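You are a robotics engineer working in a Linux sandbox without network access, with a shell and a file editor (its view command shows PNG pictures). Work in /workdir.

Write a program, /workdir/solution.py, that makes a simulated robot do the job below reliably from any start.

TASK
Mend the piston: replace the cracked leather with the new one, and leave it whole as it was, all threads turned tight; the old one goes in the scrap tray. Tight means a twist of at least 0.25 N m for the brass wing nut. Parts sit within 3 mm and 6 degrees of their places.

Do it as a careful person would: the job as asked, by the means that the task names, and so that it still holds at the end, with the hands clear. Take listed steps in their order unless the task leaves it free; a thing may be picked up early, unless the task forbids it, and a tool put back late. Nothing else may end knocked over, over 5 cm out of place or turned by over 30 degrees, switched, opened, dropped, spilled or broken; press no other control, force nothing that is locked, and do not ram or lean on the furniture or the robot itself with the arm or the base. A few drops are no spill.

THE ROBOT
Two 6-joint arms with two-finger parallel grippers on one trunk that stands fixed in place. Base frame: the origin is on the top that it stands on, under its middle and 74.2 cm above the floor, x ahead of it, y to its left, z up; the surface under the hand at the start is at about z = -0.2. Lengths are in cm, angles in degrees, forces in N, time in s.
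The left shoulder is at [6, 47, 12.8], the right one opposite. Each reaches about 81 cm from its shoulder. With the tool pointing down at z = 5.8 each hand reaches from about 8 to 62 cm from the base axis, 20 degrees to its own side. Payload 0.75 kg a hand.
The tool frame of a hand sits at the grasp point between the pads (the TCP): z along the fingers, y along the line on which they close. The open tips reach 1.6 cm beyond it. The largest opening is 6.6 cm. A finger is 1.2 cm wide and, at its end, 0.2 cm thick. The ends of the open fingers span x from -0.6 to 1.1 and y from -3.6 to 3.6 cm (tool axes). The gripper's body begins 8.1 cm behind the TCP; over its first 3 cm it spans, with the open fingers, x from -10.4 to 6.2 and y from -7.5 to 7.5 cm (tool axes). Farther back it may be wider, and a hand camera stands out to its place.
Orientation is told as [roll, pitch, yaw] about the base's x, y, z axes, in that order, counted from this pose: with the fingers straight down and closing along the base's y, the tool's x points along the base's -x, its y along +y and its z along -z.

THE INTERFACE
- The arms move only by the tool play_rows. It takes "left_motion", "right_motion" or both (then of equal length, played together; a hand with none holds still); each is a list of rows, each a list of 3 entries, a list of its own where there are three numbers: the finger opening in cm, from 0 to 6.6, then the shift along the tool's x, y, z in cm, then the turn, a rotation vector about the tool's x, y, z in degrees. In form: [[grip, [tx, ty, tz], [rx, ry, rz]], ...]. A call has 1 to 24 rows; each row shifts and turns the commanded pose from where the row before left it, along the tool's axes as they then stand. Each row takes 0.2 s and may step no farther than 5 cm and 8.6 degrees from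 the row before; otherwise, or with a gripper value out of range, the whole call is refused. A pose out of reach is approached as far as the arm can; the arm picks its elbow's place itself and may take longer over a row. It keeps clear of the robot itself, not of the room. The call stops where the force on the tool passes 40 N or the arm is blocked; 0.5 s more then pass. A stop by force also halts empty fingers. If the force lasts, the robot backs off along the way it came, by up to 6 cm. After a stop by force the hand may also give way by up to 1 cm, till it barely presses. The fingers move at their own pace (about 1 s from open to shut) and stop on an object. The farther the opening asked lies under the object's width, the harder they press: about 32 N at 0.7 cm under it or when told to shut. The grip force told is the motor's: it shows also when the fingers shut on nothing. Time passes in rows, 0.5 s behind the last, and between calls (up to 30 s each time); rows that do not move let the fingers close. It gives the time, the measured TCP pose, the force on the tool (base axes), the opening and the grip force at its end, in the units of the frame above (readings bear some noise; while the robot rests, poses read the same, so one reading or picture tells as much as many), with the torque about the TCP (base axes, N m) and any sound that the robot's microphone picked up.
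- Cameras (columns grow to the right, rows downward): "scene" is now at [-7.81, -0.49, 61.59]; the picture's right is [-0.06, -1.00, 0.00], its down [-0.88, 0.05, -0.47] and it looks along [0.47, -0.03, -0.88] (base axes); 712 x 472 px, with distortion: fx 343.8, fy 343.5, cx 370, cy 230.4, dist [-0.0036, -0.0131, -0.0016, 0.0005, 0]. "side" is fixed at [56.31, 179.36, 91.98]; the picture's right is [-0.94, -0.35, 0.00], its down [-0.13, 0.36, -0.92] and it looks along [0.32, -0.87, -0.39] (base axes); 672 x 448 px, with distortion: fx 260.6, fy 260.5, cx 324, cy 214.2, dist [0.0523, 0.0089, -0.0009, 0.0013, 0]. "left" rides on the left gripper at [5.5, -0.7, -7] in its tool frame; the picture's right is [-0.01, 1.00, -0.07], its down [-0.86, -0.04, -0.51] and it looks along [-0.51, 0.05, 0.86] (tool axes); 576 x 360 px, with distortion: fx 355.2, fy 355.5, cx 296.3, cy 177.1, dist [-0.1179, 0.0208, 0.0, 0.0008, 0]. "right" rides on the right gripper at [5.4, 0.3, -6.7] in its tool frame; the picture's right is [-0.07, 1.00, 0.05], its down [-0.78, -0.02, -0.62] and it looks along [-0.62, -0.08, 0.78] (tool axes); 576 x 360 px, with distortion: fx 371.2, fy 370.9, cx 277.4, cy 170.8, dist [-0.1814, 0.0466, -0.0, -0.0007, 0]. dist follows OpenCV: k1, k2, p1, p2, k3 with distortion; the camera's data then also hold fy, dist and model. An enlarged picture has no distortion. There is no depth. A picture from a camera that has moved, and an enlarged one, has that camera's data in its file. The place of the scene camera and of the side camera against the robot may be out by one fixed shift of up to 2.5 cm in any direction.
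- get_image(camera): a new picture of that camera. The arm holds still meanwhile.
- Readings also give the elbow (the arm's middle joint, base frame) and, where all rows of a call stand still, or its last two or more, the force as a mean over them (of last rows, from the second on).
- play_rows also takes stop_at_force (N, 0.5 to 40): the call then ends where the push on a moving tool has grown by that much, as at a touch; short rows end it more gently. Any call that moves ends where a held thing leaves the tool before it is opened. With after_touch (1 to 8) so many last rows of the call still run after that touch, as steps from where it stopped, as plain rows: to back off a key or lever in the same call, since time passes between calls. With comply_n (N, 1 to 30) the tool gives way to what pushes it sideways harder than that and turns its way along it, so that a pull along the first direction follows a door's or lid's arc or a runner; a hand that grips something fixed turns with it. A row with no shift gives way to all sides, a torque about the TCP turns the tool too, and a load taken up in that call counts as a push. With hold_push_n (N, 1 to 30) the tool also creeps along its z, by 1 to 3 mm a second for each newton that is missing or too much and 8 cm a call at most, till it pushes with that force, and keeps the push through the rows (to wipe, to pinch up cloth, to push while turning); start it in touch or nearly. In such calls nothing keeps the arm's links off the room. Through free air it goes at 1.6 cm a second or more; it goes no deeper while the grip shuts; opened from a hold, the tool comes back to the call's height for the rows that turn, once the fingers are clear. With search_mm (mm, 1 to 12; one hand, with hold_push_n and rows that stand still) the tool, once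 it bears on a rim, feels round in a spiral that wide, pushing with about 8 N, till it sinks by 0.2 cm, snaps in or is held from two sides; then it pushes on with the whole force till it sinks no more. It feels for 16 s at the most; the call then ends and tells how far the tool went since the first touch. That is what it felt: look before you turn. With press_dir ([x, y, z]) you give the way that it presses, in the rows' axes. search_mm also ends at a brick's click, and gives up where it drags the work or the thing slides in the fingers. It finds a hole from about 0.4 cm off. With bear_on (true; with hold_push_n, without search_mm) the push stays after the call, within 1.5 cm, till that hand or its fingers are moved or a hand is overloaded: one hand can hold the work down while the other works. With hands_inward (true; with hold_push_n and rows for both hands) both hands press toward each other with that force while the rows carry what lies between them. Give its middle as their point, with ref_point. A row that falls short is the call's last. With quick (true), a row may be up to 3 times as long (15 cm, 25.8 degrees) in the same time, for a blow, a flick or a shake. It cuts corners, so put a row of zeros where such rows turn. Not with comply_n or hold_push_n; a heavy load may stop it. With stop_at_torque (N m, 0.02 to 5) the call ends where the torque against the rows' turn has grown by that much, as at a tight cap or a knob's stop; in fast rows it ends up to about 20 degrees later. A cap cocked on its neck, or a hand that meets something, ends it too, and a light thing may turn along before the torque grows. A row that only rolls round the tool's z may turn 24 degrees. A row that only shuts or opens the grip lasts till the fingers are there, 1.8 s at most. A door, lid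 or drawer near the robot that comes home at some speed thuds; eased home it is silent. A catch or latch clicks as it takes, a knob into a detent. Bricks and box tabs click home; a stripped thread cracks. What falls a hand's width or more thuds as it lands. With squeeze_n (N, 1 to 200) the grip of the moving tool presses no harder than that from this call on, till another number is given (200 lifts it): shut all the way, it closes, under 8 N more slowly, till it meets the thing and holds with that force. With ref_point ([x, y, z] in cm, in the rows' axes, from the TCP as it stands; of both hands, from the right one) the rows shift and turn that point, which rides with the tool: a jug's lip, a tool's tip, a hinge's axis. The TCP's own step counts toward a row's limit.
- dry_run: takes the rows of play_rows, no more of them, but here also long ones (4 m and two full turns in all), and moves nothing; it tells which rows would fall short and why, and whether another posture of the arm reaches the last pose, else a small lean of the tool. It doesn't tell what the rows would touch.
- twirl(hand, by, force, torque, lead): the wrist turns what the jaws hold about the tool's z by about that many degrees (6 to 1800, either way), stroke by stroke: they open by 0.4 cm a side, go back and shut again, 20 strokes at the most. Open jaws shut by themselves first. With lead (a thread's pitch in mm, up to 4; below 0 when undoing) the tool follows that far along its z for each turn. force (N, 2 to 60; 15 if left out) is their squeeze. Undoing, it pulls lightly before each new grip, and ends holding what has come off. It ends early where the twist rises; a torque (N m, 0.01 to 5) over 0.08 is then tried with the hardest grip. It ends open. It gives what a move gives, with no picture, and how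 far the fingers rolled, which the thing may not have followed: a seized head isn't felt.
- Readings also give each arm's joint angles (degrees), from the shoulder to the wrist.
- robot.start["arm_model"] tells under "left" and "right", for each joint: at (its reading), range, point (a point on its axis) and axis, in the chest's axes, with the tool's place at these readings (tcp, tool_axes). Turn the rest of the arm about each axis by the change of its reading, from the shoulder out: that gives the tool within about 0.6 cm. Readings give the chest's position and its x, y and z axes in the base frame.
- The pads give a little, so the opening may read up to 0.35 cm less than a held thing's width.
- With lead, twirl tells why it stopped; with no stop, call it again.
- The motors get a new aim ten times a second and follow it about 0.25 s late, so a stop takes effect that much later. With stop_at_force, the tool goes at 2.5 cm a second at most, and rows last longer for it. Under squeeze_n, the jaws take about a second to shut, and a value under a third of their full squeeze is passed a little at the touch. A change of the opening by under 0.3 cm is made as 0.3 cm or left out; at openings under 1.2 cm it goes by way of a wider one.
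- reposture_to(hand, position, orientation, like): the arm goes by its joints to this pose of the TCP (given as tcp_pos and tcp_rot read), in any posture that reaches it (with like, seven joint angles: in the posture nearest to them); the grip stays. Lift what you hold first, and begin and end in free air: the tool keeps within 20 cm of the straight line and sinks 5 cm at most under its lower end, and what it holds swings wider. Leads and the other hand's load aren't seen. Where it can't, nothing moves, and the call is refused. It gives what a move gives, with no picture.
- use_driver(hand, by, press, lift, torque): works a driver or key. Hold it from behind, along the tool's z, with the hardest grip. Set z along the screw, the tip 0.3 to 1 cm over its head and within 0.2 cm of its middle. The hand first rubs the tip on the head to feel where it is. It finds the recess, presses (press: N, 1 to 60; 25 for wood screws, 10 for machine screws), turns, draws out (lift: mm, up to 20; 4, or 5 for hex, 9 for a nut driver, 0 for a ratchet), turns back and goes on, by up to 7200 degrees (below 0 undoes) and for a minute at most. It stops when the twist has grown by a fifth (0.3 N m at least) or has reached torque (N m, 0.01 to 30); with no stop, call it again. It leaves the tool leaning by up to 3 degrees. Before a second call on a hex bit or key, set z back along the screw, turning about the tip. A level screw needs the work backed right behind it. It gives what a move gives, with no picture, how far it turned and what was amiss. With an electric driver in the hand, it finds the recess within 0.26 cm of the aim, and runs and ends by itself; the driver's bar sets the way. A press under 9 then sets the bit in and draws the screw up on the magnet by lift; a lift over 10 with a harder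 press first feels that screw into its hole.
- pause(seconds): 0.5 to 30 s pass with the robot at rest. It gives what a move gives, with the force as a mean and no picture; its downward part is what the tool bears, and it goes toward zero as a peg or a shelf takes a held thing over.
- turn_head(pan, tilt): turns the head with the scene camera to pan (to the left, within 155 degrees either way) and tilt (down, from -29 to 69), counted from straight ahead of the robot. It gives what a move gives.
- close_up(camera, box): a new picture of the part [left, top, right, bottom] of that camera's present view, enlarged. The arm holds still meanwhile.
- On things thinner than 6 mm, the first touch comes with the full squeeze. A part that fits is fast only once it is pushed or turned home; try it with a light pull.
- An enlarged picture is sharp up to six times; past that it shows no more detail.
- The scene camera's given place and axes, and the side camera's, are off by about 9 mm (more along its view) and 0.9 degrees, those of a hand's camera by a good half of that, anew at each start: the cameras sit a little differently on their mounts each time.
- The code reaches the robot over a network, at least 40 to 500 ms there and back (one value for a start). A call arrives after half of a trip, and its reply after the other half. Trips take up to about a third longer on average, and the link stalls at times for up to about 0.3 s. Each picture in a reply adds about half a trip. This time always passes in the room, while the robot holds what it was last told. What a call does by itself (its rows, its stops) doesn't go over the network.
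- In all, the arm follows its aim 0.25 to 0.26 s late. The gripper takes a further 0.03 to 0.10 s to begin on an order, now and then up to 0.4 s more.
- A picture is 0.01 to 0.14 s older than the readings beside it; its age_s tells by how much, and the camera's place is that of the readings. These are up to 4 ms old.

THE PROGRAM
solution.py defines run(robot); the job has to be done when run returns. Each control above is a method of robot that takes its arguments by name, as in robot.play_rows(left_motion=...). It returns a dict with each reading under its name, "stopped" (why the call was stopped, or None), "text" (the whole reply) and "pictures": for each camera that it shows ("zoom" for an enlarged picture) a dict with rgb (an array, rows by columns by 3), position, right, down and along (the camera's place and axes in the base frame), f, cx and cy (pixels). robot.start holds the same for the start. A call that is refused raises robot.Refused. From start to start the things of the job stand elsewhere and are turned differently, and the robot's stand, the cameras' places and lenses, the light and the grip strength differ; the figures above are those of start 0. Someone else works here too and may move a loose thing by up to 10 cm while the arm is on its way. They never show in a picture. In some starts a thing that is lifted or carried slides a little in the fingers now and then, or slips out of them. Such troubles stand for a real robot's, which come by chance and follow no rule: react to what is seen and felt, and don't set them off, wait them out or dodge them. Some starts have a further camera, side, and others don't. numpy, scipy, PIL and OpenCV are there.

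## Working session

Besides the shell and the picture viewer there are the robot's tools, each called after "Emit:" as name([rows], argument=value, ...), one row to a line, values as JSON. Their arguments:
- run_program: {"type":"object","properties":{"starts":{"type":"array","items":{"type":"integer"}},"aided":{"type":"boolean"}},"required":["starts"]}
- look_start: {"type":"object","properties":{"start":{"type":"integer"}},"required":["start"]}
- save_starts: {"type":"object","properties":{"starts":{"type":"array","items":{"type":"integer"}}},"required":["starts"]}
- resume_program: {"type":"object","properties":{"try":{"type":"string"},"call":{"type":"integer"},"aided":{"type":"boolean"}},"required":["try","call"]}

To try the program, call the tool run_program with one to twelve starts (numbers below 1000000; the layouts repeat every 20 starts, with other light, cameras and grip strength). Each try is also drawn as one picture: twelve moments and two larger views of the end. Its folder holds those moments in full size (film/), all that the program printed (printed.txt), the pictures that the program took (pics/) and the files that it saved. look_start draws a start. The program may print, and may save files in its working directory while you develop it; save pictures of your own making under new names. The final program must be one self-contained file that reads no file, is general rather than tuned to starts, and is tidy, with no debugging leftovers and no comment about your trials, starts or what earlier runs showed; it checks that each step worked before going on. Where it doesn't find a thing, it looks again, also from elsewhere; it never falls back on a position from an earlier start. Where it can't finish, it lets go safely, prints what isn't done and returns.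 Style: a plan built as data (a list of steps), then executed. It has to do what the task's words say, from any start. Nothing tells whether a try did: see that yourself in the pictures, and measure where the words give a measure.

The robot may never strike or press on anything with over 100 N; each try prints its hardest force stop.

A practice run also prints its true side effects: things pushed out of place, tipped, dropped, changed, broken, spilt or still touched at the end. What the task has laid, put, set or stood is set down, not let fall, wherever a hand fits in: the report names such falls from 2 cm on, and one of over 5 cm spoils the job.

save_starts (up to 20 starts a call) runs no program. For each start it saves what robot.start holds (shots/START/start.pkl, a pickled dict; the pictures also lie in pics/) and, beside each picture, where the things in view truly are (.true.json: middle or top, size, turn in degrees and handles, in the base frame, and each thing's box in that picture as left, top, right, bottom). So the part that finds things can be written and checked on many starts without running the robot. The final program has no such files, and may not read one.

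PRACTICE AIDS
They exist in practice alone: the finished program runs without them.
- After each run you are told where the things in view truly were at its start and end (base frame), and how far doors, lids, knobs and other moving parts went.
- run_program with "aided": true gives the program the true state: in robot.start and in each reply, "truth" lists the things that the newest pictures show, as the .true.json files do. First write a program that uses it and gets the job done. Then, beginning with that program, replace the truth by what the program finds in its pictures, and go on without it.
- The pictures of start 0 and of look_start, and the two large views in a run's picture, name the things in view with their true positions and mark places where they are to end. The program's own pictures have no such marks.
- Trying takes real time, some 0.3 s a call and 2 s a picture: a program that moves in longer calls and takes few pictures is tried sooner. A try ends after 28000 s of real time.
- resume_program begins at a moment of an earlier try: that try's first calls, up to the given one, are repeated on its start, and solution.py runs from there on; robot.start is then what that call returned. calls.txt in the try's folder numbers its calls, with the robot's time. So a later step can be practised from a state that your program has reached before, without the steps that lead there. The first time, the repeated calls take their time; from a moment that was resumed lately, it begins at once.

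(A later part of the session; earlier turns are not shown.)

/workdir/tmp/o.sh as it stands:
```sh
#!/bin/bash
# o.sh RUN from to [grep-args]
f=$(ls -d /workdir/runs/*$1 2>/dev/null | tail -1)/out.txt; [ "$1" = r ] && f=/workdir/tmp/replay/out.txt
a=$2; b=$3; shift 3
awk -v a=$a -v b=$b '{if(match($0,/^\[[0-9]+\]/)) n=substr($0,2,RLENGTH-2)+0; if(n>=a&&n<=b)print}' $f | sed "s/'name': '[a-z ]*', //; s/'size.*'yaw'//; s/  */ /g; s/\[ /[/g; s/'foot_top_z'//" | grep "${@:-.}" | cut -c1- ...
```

```bash
cd /workdir && tmp/o.sh 023_start23 0 30 -E 'faces|search'; awk '/STEP 12 /{f=1} f' runs/023_start23/out.txt | grep -v -e free -e settle -e leaflet -e ' tray ' | grep -v -E '(faces|search) (white|steel|brass|crack)' | sed 's/  */ /g; s/; the comm.*//' | cut -c1-150 | head -60
```

```text
[6] faces new leather [(166, 0.88), (42, 0.54), (10, 0.4)] 0
[6] search new leather 0.882 [3.3 22.1 0.11] [3.3, 22.1, 0.7] tilt 0.62
[7] faces brass follower [(122, 0.78), (29, 0.49), (13, 0.38)] 0
[7] search brass follower 0.777 [18.1 24.66 -0.1 ] [18.1, 24.7, 1.1] tilt 0.118
[8] faces red rubber valve [(13, 0.41), (4, 0.35), (-1, 0.29)] 21
[8] search red rubber valve 0.406 [22.09 6.53 -0.08] [22.0, 6.3, 1.2] tilt 0.384
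[9] faces red rubber valve [(16, 0.43), (-13, 0.18), (4, 0.34)] 21
[9] search red rubber valve 0.428 [22.1 6.51 -0.08] [22.0, 6.3, 1.2] tilt 0.362
[10] faces red rubber valve [(-16, 0.19), (-10, 0.2), (-11, 0.19)] 21
[10] search red rubber valve 0.197 [56.03 23.89 1.22] [22.0, 6.3, 1.2] tilt 179.815
[11] faces red rubber valve [(-32, 0.12), (0, 0.3), (-6, 0.14)] 21
[11] search red rubber valve 0.297 [17.26 -2.38 1.21] [22.0, 6.3, 1.2] tilt 179.966
[12] faces red rubber valve [(0, 0.0), (0, 0.0), (19, 0.43)] 21
[12] search red rubber valve 0.428 [-0.15 14.59 1.97] [22.0, 6.3, 1.2] tilt 87.491
[13] faces red rubber valve [(-34, 0.11), (-19, 0.15), (-13, 0.18)] 21
[13] search red rubber valve 0.178 [31.48 -5.5 2.04] [22.0, 6.3, 1.2] tilt 90.027
[14] faces red rubber valve [(-29, 0.13), (3, 0.4), (14, 0.4)] 21
[14] search red rubber valve 0.397 [-1.51 -26.44 2. ] [22.0, 6.3, 1.2] tilt 87.64
[15] faces steel valve guard [(26, 0.81), (9, 0.36), (6, 0.38)] 180
[15] search steel valve guard 0.808 [32.08 14.55 -0.1 ] [32.7, 14.7, 0.6] tilt 0.073
[16] faces white spacer [(49, 0.86), (3, 0.34)] 0
[16] search white spacer 0.858 [20.9 17.95 -0.05] [21.0, 17.9, 0.5] tilt 0.198
[17] faces brass wing nut [(-14, 0.21), (2, 0.31), (-1, 0.26)] 124
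[17] search brass wing nut 0.313 [25.53 17.92 0.96] [27.3, 17.2, 0.8] tilt 82.708
[18] faces brass wing nut [(-11, 0.22), (4, 0.33), (-1, 0.24)] 124
[18] search brass wing nut 0.331 [25.35 17.76 0.97] [27.3, 17.2, 0.8] tilt 82.777
[19] faces brass wing nut [(-12, 0.21), (-19, 0.14), (-14, 0.2)] 124
[19] search brass wing nut 0.214 [28.24 18.3 -0.06] [27.3, 17.2, 0.8] tilt 0.087
[20] faces brass wing nut [(-11, 0.23), (9, 0.6), (0, 0.0)] 124
[20] search brass wing nut 0.596 [15.51 24.22 0.97] [27.3, 17.2, 0.8] tilt 83.021
[21] faces brass wing nut [(-28, 0.12), (0, 0.29), (-2, 0.26)] 124
[21] search brass wing nut 0.289 [14.79 -25.13 1.39] [27.3, 17.2, 0.8] tilt 82.974
[22] faces brass wing nut [(-25, 0.12), (-20, 0.16), (-25, 0.12)] 124
[22] search brass wing nut 0.165 [30.58 -28.97 0.94] [27.3, 17.2, 0.8] tilt 83.006
[23] faces brass wing nut [(-23, 0.12), (-15, 0.18), (9, 0.38)] 124
[23] search brass wing nut 0.379 [-2.81 -32.03 0.97] [27.3, 17.2, 0.8] tilt 83.153
[74] STEP 12 mount red rubber valve 670.8
[74] grasp left 0 -30.0 22.299
[74] travel [22.05 6.16 6.05] 1 0.0 -0.134 0.037
[76] faces red rubber valve [(13, 0.37), (19, 0.46), (18, 0.41)] 21
[76] lying red rubber valve 0.455 [-0.13 -0.07 1.4 ] 1.356 tilt 179.366 21
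[76] tip left -42 64 135.0 17.784
[76] travel [23.7 10.41 5.13] 2 0.0 -0.2 0.019
[79] faces red rubber valve [(18, 0.4), (7, 0.36), (-2, 0.29)] 21
[79] lying red rubber valve 0.404 [-0.1 0.22 -1.15] 0.207 tilt 0.379 21
[79] TROUBLE the red rubber valve is not where it was
[81] travel [19.81 31.16 25.82] 1 0.0 -0.2 2.476
[85] faces red rubber valve [(19, 0.45), (6, 0.4), (7, 0.35)] 21
[85] search red rubber valve 0.453 [22.12 6.53 -0.1 ] [22.0, 6.3, 1.2] tilt 0.319
[86] faces red rubber valve [(16, 0.43), (9, 0.41), (7, 0.35)] 21
[86] search red rubber valve 0.431 [22.1 6.51 -0.08] [22.0, 6.3, 1.2] tilt 0.347
[87] faces red rubber valve [(2, 0.35), (2, 0.34), (17, 0.42)] 21
[87] search red rubber valve 0.418 [-0.05 17.45 1.99] [22.0, 6.3, 1.2] tilt 87.575
[88] faces red rubber valve [(-24, 0.16), (-12, 0.18), (2, 0.39)] 21
[88] search red rubber valve 0.395 [31.85 14.13 1.99] [22.0, 6.3, 1.2] tilt 90.014
[89] faces red rubber valve [(-10, 0.19), (-4, 0.23), (-1, 0.27)] 21
[89] search red rubber valve 0.273 [ 23.92 -12.75 2.04] [22.0, 6.3, 1.2] tilt 90.036
[90] faces red rubber valve [(-5, 0.19), (-2, 0.23), (14, 0.4)] 21
[90] search red rubber valve 0.396 [ -1.46 -25.18 1.97] [22.0, 6.3, 1.2] tilt 87.604
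[91] faces red rubber valve [(-34, 0.11), (-19, 0.14), (-14, 0.17)] 21
[91] search red rubber valve 0.171 [31.52 -5.22 2.04] [22.0, 6.3, 1.2] tilt 90.207
[101] travel [13.54 9.48 19.96] 1 0.0 -2.748 2.5
[103] travel [ 19.76 -31.14 25.82] 1 0.0 -2.755 2.5
[105] travel [23.5 12.3 19.96] 1 0.0 -5.523 2.5
[107] travel [19.81 31.16 25.82] 1 0.0 -5.511 2.5
[109] travel [ 23.63 -10.99 19.96] 1 0.0 -5.54 2.5
[111] travel [ 14.77 -30.7 20.41] 1 0.0 -4.713 2.5
[113] travel [ 19.76 -31.14 25.82] 1 0.0 -4.79 2.5
[115] travel [17.95 -5.96 20.41] 1 0.0 -2.026 2.5
[117] travel [19.81 31.16 25.82] 1 0.0 -1.829 2.5
[119] travel [ 1.64 -12.9 19.96] 1 0.0 -0.581 2.5
[121] travel [ 19.76 -31.14 25.82] 1 0.0 -0.563 2.5
[123] travel [ 1.66 12.89 19.96] 1 0.0 -0.584 2.5
[125] travel [19.81 31.16 25.82] 1 0.0 -0.541 2.5
[126] grasp left 0 -30.0 22.675
[126] travel [22.07 6.19 6.03] 1 0.0 -0.171 0.059
[128] faces red rubber valve [(14, 0.38), (20, 0.46), (16, 0.4)] 21
[128] lying red rubber valve 0.464 [-0.14 -0.11 1.41] 1.353 tilt 179.412 21
[128] tip left -42 64 135.0 17.684
[128] travel [23.71 10.39 5.13] 2 0.0 -0.2 0.113
[131] faces red rubber valve [(13, 0.37), (9, 0.37), (18, 0.44)] 21
[131] lying red rubber valve 0.441 [ 2.52 -3.29 0.7 ] 2.051 tilt 89.298 21
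[131] TROUBLE no hand can get at the red rubber valve
[133] travel [19.81 31.16 25.82] 1 0.0 -0.4 2.5
[137] faces red rubber valve [(17, 0.44), (-4, 0.27), (8, 0.36)] 21
[137] search red rubber valve 0.438 [22.1 6.5 -0.08] [22.0, 6.3, 1.2] tilt 0.195
[138] faces red rubber valve [(17, 0.43), (9, 0.41), (6, 0.34)] 21
[138] search red rubber valve 0.434 [22.1 6.53 -0.08] [22.0, 6.3, 1.2] tilt 0.298
[139] faces red rubber valve [(-10, 0.18), (-4, 0.24), (-1, 0.28)] 21
[139] search red rubber valve 0.277 [ 24.07 -12.69 2.05] [22.0, 6.3, 1.2] tilt 89.953
[140] faces red rubber valve [(-17, 0.18), (0, 0.0), (-6, 0.24)] 21
[140] search red rubber valve 0.0 [31.83 14.5 1.23] [22.0, 6.3, 1.2] tilt 179.988
[141] faces red rubber valve [(2, 0.35), (2, 0.35), (17, 0.41)] 21
[141] search red rubber valve 0.413 [ 0.01 19.32 1.98] [22.0, 6.3, 1.2] tilt 87.587
[142] faces red rubber valve [(-34, 0.11), (-18, 0.15), (-15, 0.17)] 21
[142] search red rubber valve 0.167 [31.54 -5.23 2.03] [22.0, 6.3, 1.2] tilt 90.206
```

```bash
cd /workdir && ls && wc -l src/*.py && cat build.py && cat src/a_geometry.py src/b_vision.py
```

```text
build.py
dev
pics
runs
shots
solution.py
src
start0
tmp
  221 src/a_geometry.py
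  201 src/b_vision.py
  137 src/c_shapes.py
  238 src/d_arm.py
   95 src/e_bench.py
  176 src/f_hands.py
  279 src/g_eyes.py
  143 src/h_nut.py
  308 src/i_job.py
 1798 total
import sys,glob,re
# usage: build.py final | dev [extra files...]
s=''.join(open(f).read() for f in sorted(glob.glob('/workdir/src/*.py')))
if sys.argv[1]=='final':
    s=''.join(l for l in s.splitlines(True) if not l.rstrip().endswith('#dev')).rstrip()+'\n'
else:
    s+=''.join(open(f).read() for f in sys.argv[2:])+open('/workdir/dev/hooks.py').read()
compile(s,'solution.py','exec')
open('/workdir/solution.py','w').write(s);print(len(s.splitlines()),'lines')
from contextlib import suppress
from dataclasses import dataclass
from functools import cache
from itertools import product
from operator import itemgetter

import cv2
import numpy as np
from scipy import ndimage
from scipy.optimize import least_squares
from scipy.spatial.transform import Rotation

# ---------------------------------------------------------------- poses
# Lengths are in cm, angles in degrees; a pose is a 4 x 4 matrix.

UP = np.array([0.0, 0.0, 1.0])
TOOL_DOWN = np.diag([-1.0, 1.0, -1.0])
norm = np.linalg.norm
first = itemgetter(0)


def unit(v):
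    return v / np.maximum(norm(v, axis=-1, keepdims=True), 1e-12)


def rot(vector):
    return cv2.Rodrigues(np.radians(np.asarray(vector, float)))[0]


def rot_z(angle):
    return rot([0, 0, angle])


def rotvec(matrix):
    return Rotation.from_matrix(matrix).as_rotvec(degrees=True)


def pose(position=(0, 0, 0), axes=np.eye(3)):
    result = np.eye(4)
    result[:3, :3], result[:3, 3] = axes, position
    return result


def inverse(frame):
    return np.linalg.inv(frame)


def apply(frame, points):
    return np.asarray(points, float) @ frame[:3, :3].T + frame[:3, 3]


def scaled(frame, size):
    return frame @ np.diag([size, size, size, 1.0])


def rigid(frame):
    """The pose without its stretch."""
    return pose(frame[:3, 3], Rotation.from_matrix(unit(frame[:3, :3].T).T).as_matrix())


def on_axis(frame):
    """The pose reduced to its height and its turn about z."""
    return pose(frame[2, 3] * UP, rot_z(bearing(frame[:3, 0])))


def shifted(frame, shift):
    return pose(frame[:3, 3] + shift, frame[:3, :3])


def twisted(frame, twist):
    """The pose moved by a shift and a rotation vector along its own axes,
    and stretched along them by the three shares that may follow."""
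    return frame @ pose(twist[:3], rot(twist[3:6]) * (1 + np.r_[twist[6:], 0, 0, 0][:3]))


def twist_between(start, end):
    step = inverse(start) @ end
    return np.r_[step[:3, 3], rotvec(step[:3, :3])]


def wrap(angle, period=360.0):
    return (angle + period / 2) % period - period / 2


def bearing(vector):
    return np.degrees(np.arctan2(vector[1], vector[0]))


def heading(angle):
    angle = np.radians(angle)
    return np.stack([np.cos(angle), np.sin(angle), np.zeros_like(angle)], -1)


def angle_between(a, b):
    return np.degrees(np.arccos(np.clip(unit(a) @ unit(b), -1, 1)))


def swing(a, b):
    """The least rotation that takes direction a to direction b."""
    return rot(unit(np.cross(a, b)) * angle_between(a, b))


# ---------------------------------------------------------------- solids
# A solid gives points on the edges that a camera may see, with their
# directions, and tells which points it hides from a camera.

class Lathe:
    """A solid of revolution, given by its closed outline of (radius, height)."""

    def __init__(self, *outline, spacing=0.2):
        self.outline = np.array(outline, float)
        self.steps = np.roll(self.outline, -1, 0) - self.outline
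        points, tangents = [], []
        for radius, height in self.outline:
            if radius > 0:
                count = max(20, int(2 * np.pi * round(radius, 1) / spacing))
                angles = np.arange(count) * 360 / count
                points.append(radius * heading(angles) + height * UP)
                tangents.append(heading(angles + 90))
        self.rims = np.vstack(points), np.vstack(tangents)
        self.flanks = np.array([
            [*(corner + step * share), step[0] / step[1]]
            for corner, step in zip(self.outline, self.steps) if abs(step[1]) > 0.25
            for share in np.linspace(0.2, 0.8, max(2, int(abs(round(step[1], 1)) / spacing)))])

    def edges(self, eye):
        radius, height, slope = self.flanks.T
        cosine = (radius + slope * (eye[2] - height)) / max(norm(eye[:2]), 1e-6)
        seen = abs(cosine) < 0.98
        points, tangents = [self.rims[0]], [self.rims[1]]
        for side in (1, -1):
            out = heading(bearing(eye) + side * np.degrees(np.arccos(cosine[seen])))
            points.append(out * radius[seen, None] + height[seen, None] * UP)
            tangents.append(unit(out * slope[seen, None] + UP))
        return np.vstack(points), np.vstack(tangents)

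    def hides(self, points, eye):
        ray = unit(eye - points)
        climb = np.where(abs(ray[:, 2:]) < 1e-5, 1e-5, ray[:, 2:])
        start = (self.outline[:, 1] - points[:, 2:]) / climb
        rate = self.steps[:, 1] / climb
        pp = (points[:, :2] ** 2).sum(1)[:, None]
        pr = (points[:, :2] * ray[:, :2]).sum(1)[:, None]
        rr = (ray[:, :2] ** 2).sum(1)[:, None]
        radius, growth = self.outline[:, 0], self.steps[:, 0]
        a = rr * rate ** 2 - growth ** 2 + 1e-12
        b = pr * rate + rr * start * rate - radius * growth
        square = b * b - a * (pp + 2 * pr * start + rr * start ** 2 - radius ** 2)
        hidden = np.zeros(len(points), bool)
        for sign in (1, -1):
            share = (-b + sign * np.sqrt(np.maximum(square, 0))) / a
            hidden |= ((square > 0) & (share > 0) & (share < 1)
                       & (start + share * rate > 0.04)).any(1)
        return hidden


class Prism:
    """A convex solid between two polygons with matching corners."""

    def __init__(self, front, back, spacing=0.35):
        front, back = np.array(front, float), np.array(back, float)
        after = np.roll(np.arange(len(front)), -1)
        points, tangents = [], []
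        for a, b in zip(np.vstack([front, back, front]),
                        np.vstack([front[after], back[after], back])):
            count = max(1, int(round(norm(b - a), 1) / spacing))
            points.append(a + np.outer((np.arange(count) + 1) / (count + 1), b - a))
            tangents.append(np.tile(unit(b - a), (count, 1)))
        self.rims = np.vstack(points), np.vstack(tangents)
        self.corners = np.vstack([front, back])
        anchors = np.vstack([front, front[:1], back[:1]])
        normals = unit(np.vstack([np.cross(front[after] - front, back - front)] + [
            np.cross(face[1] - face[0], face[2] - face[0]) for face in (front, back)]))
        outward = np.sign(((anchors - self.corners.mean(0)) * normals).sum(1))
        self.normals = normals * outward[:, None]
        self.offsets = (anchors * self.normals).sum(1)

    def edges(self, eye):
        return self.rims

    def distance(self, points):
        """No more than the distance of the nearest of the points; below zero inside."""
        return (points @ self.normals.T - self.offsets).max(1).min()

    def hides(self, points, eye):
        towards = unit(eye - points) @ self.normals.T + 1e-9
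        reach = (self.offsets - 0.005 - points @ self.normals.T) / towards
        enter = np.where(towards < 0, reach, 0).max(1)
        return np.where(towards > 0, reach, np.inf).min(1) > np.maximum(enter, 0)


def block(x, y, z):
    """A box, given by its three ranges."""
    floor = [(x[0], y[0]), (x[1], y[0]), (x[1], y[1]), (x[0], y[1])]
    return Prism(*([(*corner, height) for corner in floor] for height in z))


@cache
def drum(radius, bottom, top, slant=0):
    """A many-sided prism round a cylinder, whose top may be shifted along x."""
    corners = 1.02 * radius * heading(np.arange(0, 360, 22.5))
    return Prism(corners + [0, 0, bottom], corners + [slant, 0, top], spacing=9)


def visible_edges(bodies, screens=()):
    """The edge points of bodies, each (solids, pose in the camera), that neither they
    nor the screens hide: points and directions in each body's frame, and its index."""
    everything = [(solids, inverse(frame)) for solids, frame in (*bodies, *screens)]
    found = [(*solid.edges(everything[index][1][:3, 3]), index)
             for index, (solids, _) in enumerate(bodies) for solid in solids]
    points = np.vstack([f[0] for f in found])
    tangents = np.vstack([f[1] for f in found])
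    owner = np.concatenate([np.full(len(f[0]), f[2]) for f in found])
    in_camera = np.vstack([apply(bodies[f[2]][1], f[0]) for f in found])
    seen = np.flatnonzero(in_camera[:, 2] > 0.7 * norm(in_camera[:, :2], axis=1) + 0.5)
    for solids, back in everything:
        for solid in solids:
            seen = seen[~solid.hides(apply(back, in_camera[seen]), back[:3, 3])]
    return points[seen], tangents[seen], owner[seen]


# ---------------------------------------------------------------- pictures

class View:
    """A picture with its camera's data."""

    def __init__(self, picture, correction=np.eye(4)):
        self.rgb = np.ascontiguousarray(picture["rgb"], np.uint8)
        self.height, self.width = self.rgb.shape[:2]
        axes = np.array([picture[name] for name in ("right", "down", "along")], float).T
        self.told = pose(picture["position"], Rotation.from_matrix(axes).as_matrix())
        self.frame = correction @ self.told
        self.focal = np.array([picture["f"], picture.get("fy") or picture["f"]], float)
        self.centre = np.array([picture["cx"], picture["cy"]], float) - 0.5
        self.dist = np.zeros(5) if picture.get("dist") is None else np.array(picture["dist"], float)
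        self.tone = cv2.GaussianBlur(np.log(self.rgb.astype(np.float32) + 25), (0, 0), 0.8)
        self.covered = np.zeros((self.height, self.width), np.uint8)

    def project(self, points):
        """Pixels of points given in the camera's frame."""
        flat = points[..., :2] / np.maximum(points[..., 2:], 0.1)
        k1, k2, p1, p2, k3 = self.dist
        x, y = flat[..., :1], flat[..., 1:]
        rr = np.minimum(x * x + y * y, 2.0)
        skew = np.concatenate([2 * p1 * x * y + p2 * (rr + 2 * x * x),
                               2 * p2 * x * y + p1 * (rr + 2 * y * y)], -1)
        return self.centre + self.focal * (flat * (1 + rr * (k1 + rr * (k2 + rr * k3))) + skew)

    def rays(self, pixels):
        """Directions, in the camera's frame, in which the pixels look."""
        pixels = np.asarray(pixels, float)
        rays = np.concatenate([(pixels - self.centre) / self.focal,
                               np.ones_like(pixels[..., :1])], -1)
        for _ in range(12):
            rays[..., :2] += (pixels - self.project(rays)) / self.focal
        return unit(rays)

    def pixels(self, points):
        """Pixels of points given in the base frame."""
        return self.project(apply(inverse(self.frame), points))

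    def cover(self, bodies):
        """Marks what lies behind these convex bodies as out of sight."""
        for solids, frame in moved(inverse(self.frame), bodies):
            for solid in solids:
                points = apply(frame, np.vstack([solid.corners, solid.rims[0]]))
                if points[:, 2].max() > 0.5:
                    hull = cv2.convexHull(self.project(points[points[:, 2] > 0.5]).round().astype(np.int32))
                    cv2.fillConvexPoly(self.covered, hull, 1)
                    cv2.polylines(self.covered, [hull], True, 1, 6)

    def shows(self, pixels, border=3):
        x, y = np.round(np.moveaxis(pixels, -1, 0)).astype(int)
        inside = (x >= border) & (y >= border) & (x < self.width - border) & (y < self.height - border)
        return inside & (self.covered[y.clip(0, self.height - 1), x.clip(0, self.width - 1)] == 0)

    def sample(self, image, pixels):
        return cv2.remap(image, pixels.astype(np.float32), None, cv2.INTER_LINEAR,
                         borderMode=cv2.BORDER_REPLICATE)

    def outline(self, bodies, screens=()):
        """Visible edge points of the bodies, their owners, pixels and normals in the picture."""
        points, tangents, owner = visible_edges(bodies, screens)
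        pixels = self.project(placed(bodies, points, owner))
        along = self.project(placed(bodies, points + 0.01 * tangents, owner)) - pixels
        keep = self.shows(pixels)
        return points[keep], owner[keep], pixels[keep], unit(along[keep, ::-1] * [1, -1])

    def edge_strength(self, pixels, normals, reach):
        """How clearly (0 to 1) an edge crosses each normal, at offsets along it."""
        offsets = np.arange(-reach - 1, reach + 1.1, 0.5)
        line = pixels[:, None] + offsets[:, None] * normals[:, None]
        aside = normals[:, None, ::-1] * [1.2, -1.2]
        left, middle, right = (self.sample(self.tone, line + k * aside) for k in (-1, 0, 1))
        mean = (left + middle + right) / 3
        across = norm(mean[:, 2:] - mean[:, :-2], axis=2)
        askew = norm(right - left, axis=2)[:, 2:-2] / 2.4
        before, here, after = across[:, :-2], across[:, 1:-1], across[:, 2:]
        peak = (here >= before) & (here > after)
        where = offsets[2:-2] + peak * 0.25 * (after - before) / np.maximum(2 * here - before - after, 1e-6)
        return where, peak * here ** 2 / (here ** 2 + 0.06 ** 2 + 6 * askew ** 2)

    def support(self, bodies, screens=(), slack=1.0):
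        """For each body, how well (0 to 1) the picture shows its edges, and how many are in sight."""
        _, owner, pixels, normals = self.outline(bodies, screens)
        counts = np.bincount(owner, minlength=len(bodies))
        if not len(owner):
            return np.zeros(len(bodies)), counts
        where, strength = self.edge_strength(pixels, normals, np.ceil(3 * slack))
        found = (strength * np.exp(-0.5 * (where / slack) ** 2)).max(1)
        return np.bincount(owner, found, len(bodies)) / np.maximum(counts, 8), counts


def placed(bodies, points, owner):
    frames = np.array([frame for _, frame in bodies])[owner]
    return np.einsum("nij,nj->ni", frames[:, :3, :3], points) + frames[:, :3, 3]


def fit_edges(views, arrange, spread, start=None, slacks=(3, 2.5, 2, 1.5, 1.2, 1, 0.8, 0.8)):
    """Adjusts parameters till the bodies' edges lie on the edges in the pictures.

    arrange(parameters) gives (bodies, screens) for each view. The parameters are expected
    within about spread of zero. Gives them and their covariance."""
    spread = np.asarray(spread, float)
    values = np.zeros(len(spread)) if start is None else np.array(start, float)
    for slack in slacks:
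        layout = arrange(values)
        nudged = [arrange(values + nudge) for nudge in np.diag(spread * 1e-3)]
        slopes, wheres, strengths = [], [], []
        for index, (view, (bodies, screens)) in enumerate(zip(views, layout)):
            points, owner, pixels, normals = view.outline(bodies, screens)
            if len(points):
                where, strength = view.edge_strength(pixels, normals, np.ceil(3 * slack + 1))
                wheres.append(where)
                strengths.append(strength)
                slopes.append(np.stack([
                    ((view.project(placed(other[index][0], points, owner)) - pixels) * normals).sum(1)
                    for other in nudged], 1) * 1e3)
        if not slopes:
            return values, np.diag(spread ** 2)
        slope, where, strength = np.vstack(slopes), np.vstack(wheres), np.vstack(strengths)
        step = np.zeros(len(spread))
        for _ in range(6):
            match = strength ** 2 * np.exp(-0.5 * ((where - (slope @ step)[:, None]) / slack) ** 2)
            total = match.sum(1)
            aim = (match * where).sum(1) / (total + 1e-9)
            weight = total / (total + 0.1) / (1.5 * slack) ** 2
            normal = slope.T @ (slope * weight[:, None]) + np.eye(len(spread))
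            step = np.linalg.solve(normal, slope.T @ (weight * aim) - values / spread)
        values = values + step * spread
    return values, np.linalg.inv(normal) * np.outer(spread, spread)


class EdgeSearch:
    """Slides an outline over a picture to find where it matches the edges."""
    BINS = 12

    def __init__(self, view, blur=3):
        self.view = view
        dx, dy = (cv2.Sobel(view.tone, cv2.CV_32F, *order) / 8 for order in ((1, 0), (0, 1)))
        xx, xy, yy = (dx * dx).sum(2), (dx * dy).sum(2), (dy * dy).sum(2)
        self.maps = []
        for c, s, _ in heading(np.arange(self.BINS) * 180 / self.BINS):
            across = c * c * xx + 2 * c * s * xy + s * s * yy
            clear = (across / (across + 0.05 ** 2 + 10 * (xx + yy - across))).astype(np.float32)
            clear[view.covered > 0] = 0
            clear = cv2.dilate(clear, cv2.getStructuringElement(cv2.MORPH_ELLIPSE, (blur, blur)))
            self.maps.append(clear)
        clutter = np.mean(self.maps, 0)
        self.maps = [cv2.GaussianBlur(clear - 0.7 * clutter, (0, 0), blur / 4) for clear in self.maps]

    def scores(self, pixels, normals, reach):
        """The match for every shift of up to reach pixels, as rows by columns."""
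        side = 2 * reach + 1
        total = np.zeros((side, side), np.float32)
        bins = np.round(bearing(normals.T) * self.BINS / 180).astype(int) % self.BINS
        for (x, y), index in zip(np.round(pixels).astype(int) - reach, bins):
            patch = self.maps[index][max(y, 0):max(y + side, 0), max(x, 0):max(x + side, 0)]
            top, left = max(-y, 0), max(-x, 0)
            total[top:top + patch.shape[0], left:left + patch.shape[1]] += patch
        return total / max(len(pixels), 20)

    def best(self, bodies, reach, screens=()):
        """The best match within reach: its score and the camera's turn that brings it about."""
        points, tangents, owner = visible_edges(bodies, screens)
        if len(points) < 10:
            return 0.0, np.eye(4)
        points, tangents, owner = (a[::1 + len(a) // 400] for a in (points, tangents, owner))
        pixels = self.view.project(placed(bodies, points, owner))
        along = self.view.project(placed(bodies, points + 0.01 * tangents, owner)) - pixels
        scores = self.scores(pixels, along[:, ::-1] * [1, -1], reach)
        shift = np.array(np.unravel_index(scores.argmax(), scores.shape))[::-1] - reach
        middle = np.clip(pixels.mean(0), 0, [self.view.width, self.view.height])
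        return scores.max(), pose(axes=swing(*self.view.rays([middle, middle + shift])))


def locate(view, model, guesses, spread, reach, screens=()):
    """Finds a thing, made of (solids, pose in its frame), near one of the guessed poses; it may
    lie up to reach pixels off in its own xy plane. Gives the picture's support and the pose."""
    to_camera = inverse(view.frame)
    screens = moved(to_camera, screens)
    search, matches = EdgeSearch(view, 5), []
    for guess in guesses:
        guess = to_camera @ guess
        score, turn = search.best(moved(guess, model), reach, screens)
        ray, normal = apply(turn, guess[:3, 3]), guess[:3, 2]
        depth = np.clip((guess[:3, 3] @ normal) / (ray @ normal), 0.6, 1.6)
        matches.append((score, pose(ray * depth, guess[:3, :3])))
    fits = []
    for _, guess in sorted(matches, key=first)[-2:]:
        twist, _ = fit_edges([view], lambda t: [(moved(twisted(guess, t), model), screens)], spread)
        found = twisted(guess, twist)
        support, counts = view.support(moved(found, model), screens)
        fits.append((support @ counts / max(counts.sum(), 30), view.frame @ found))
    snap(view, moved(to_camera @ max(fits, key=first)[1], model), screens, max(fits, key=first)[0])  #dev
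    return max(fits, key=first)


def moved(frame, bodies):
    return [(solids, frame @ own) for solids, own in bodies]
```

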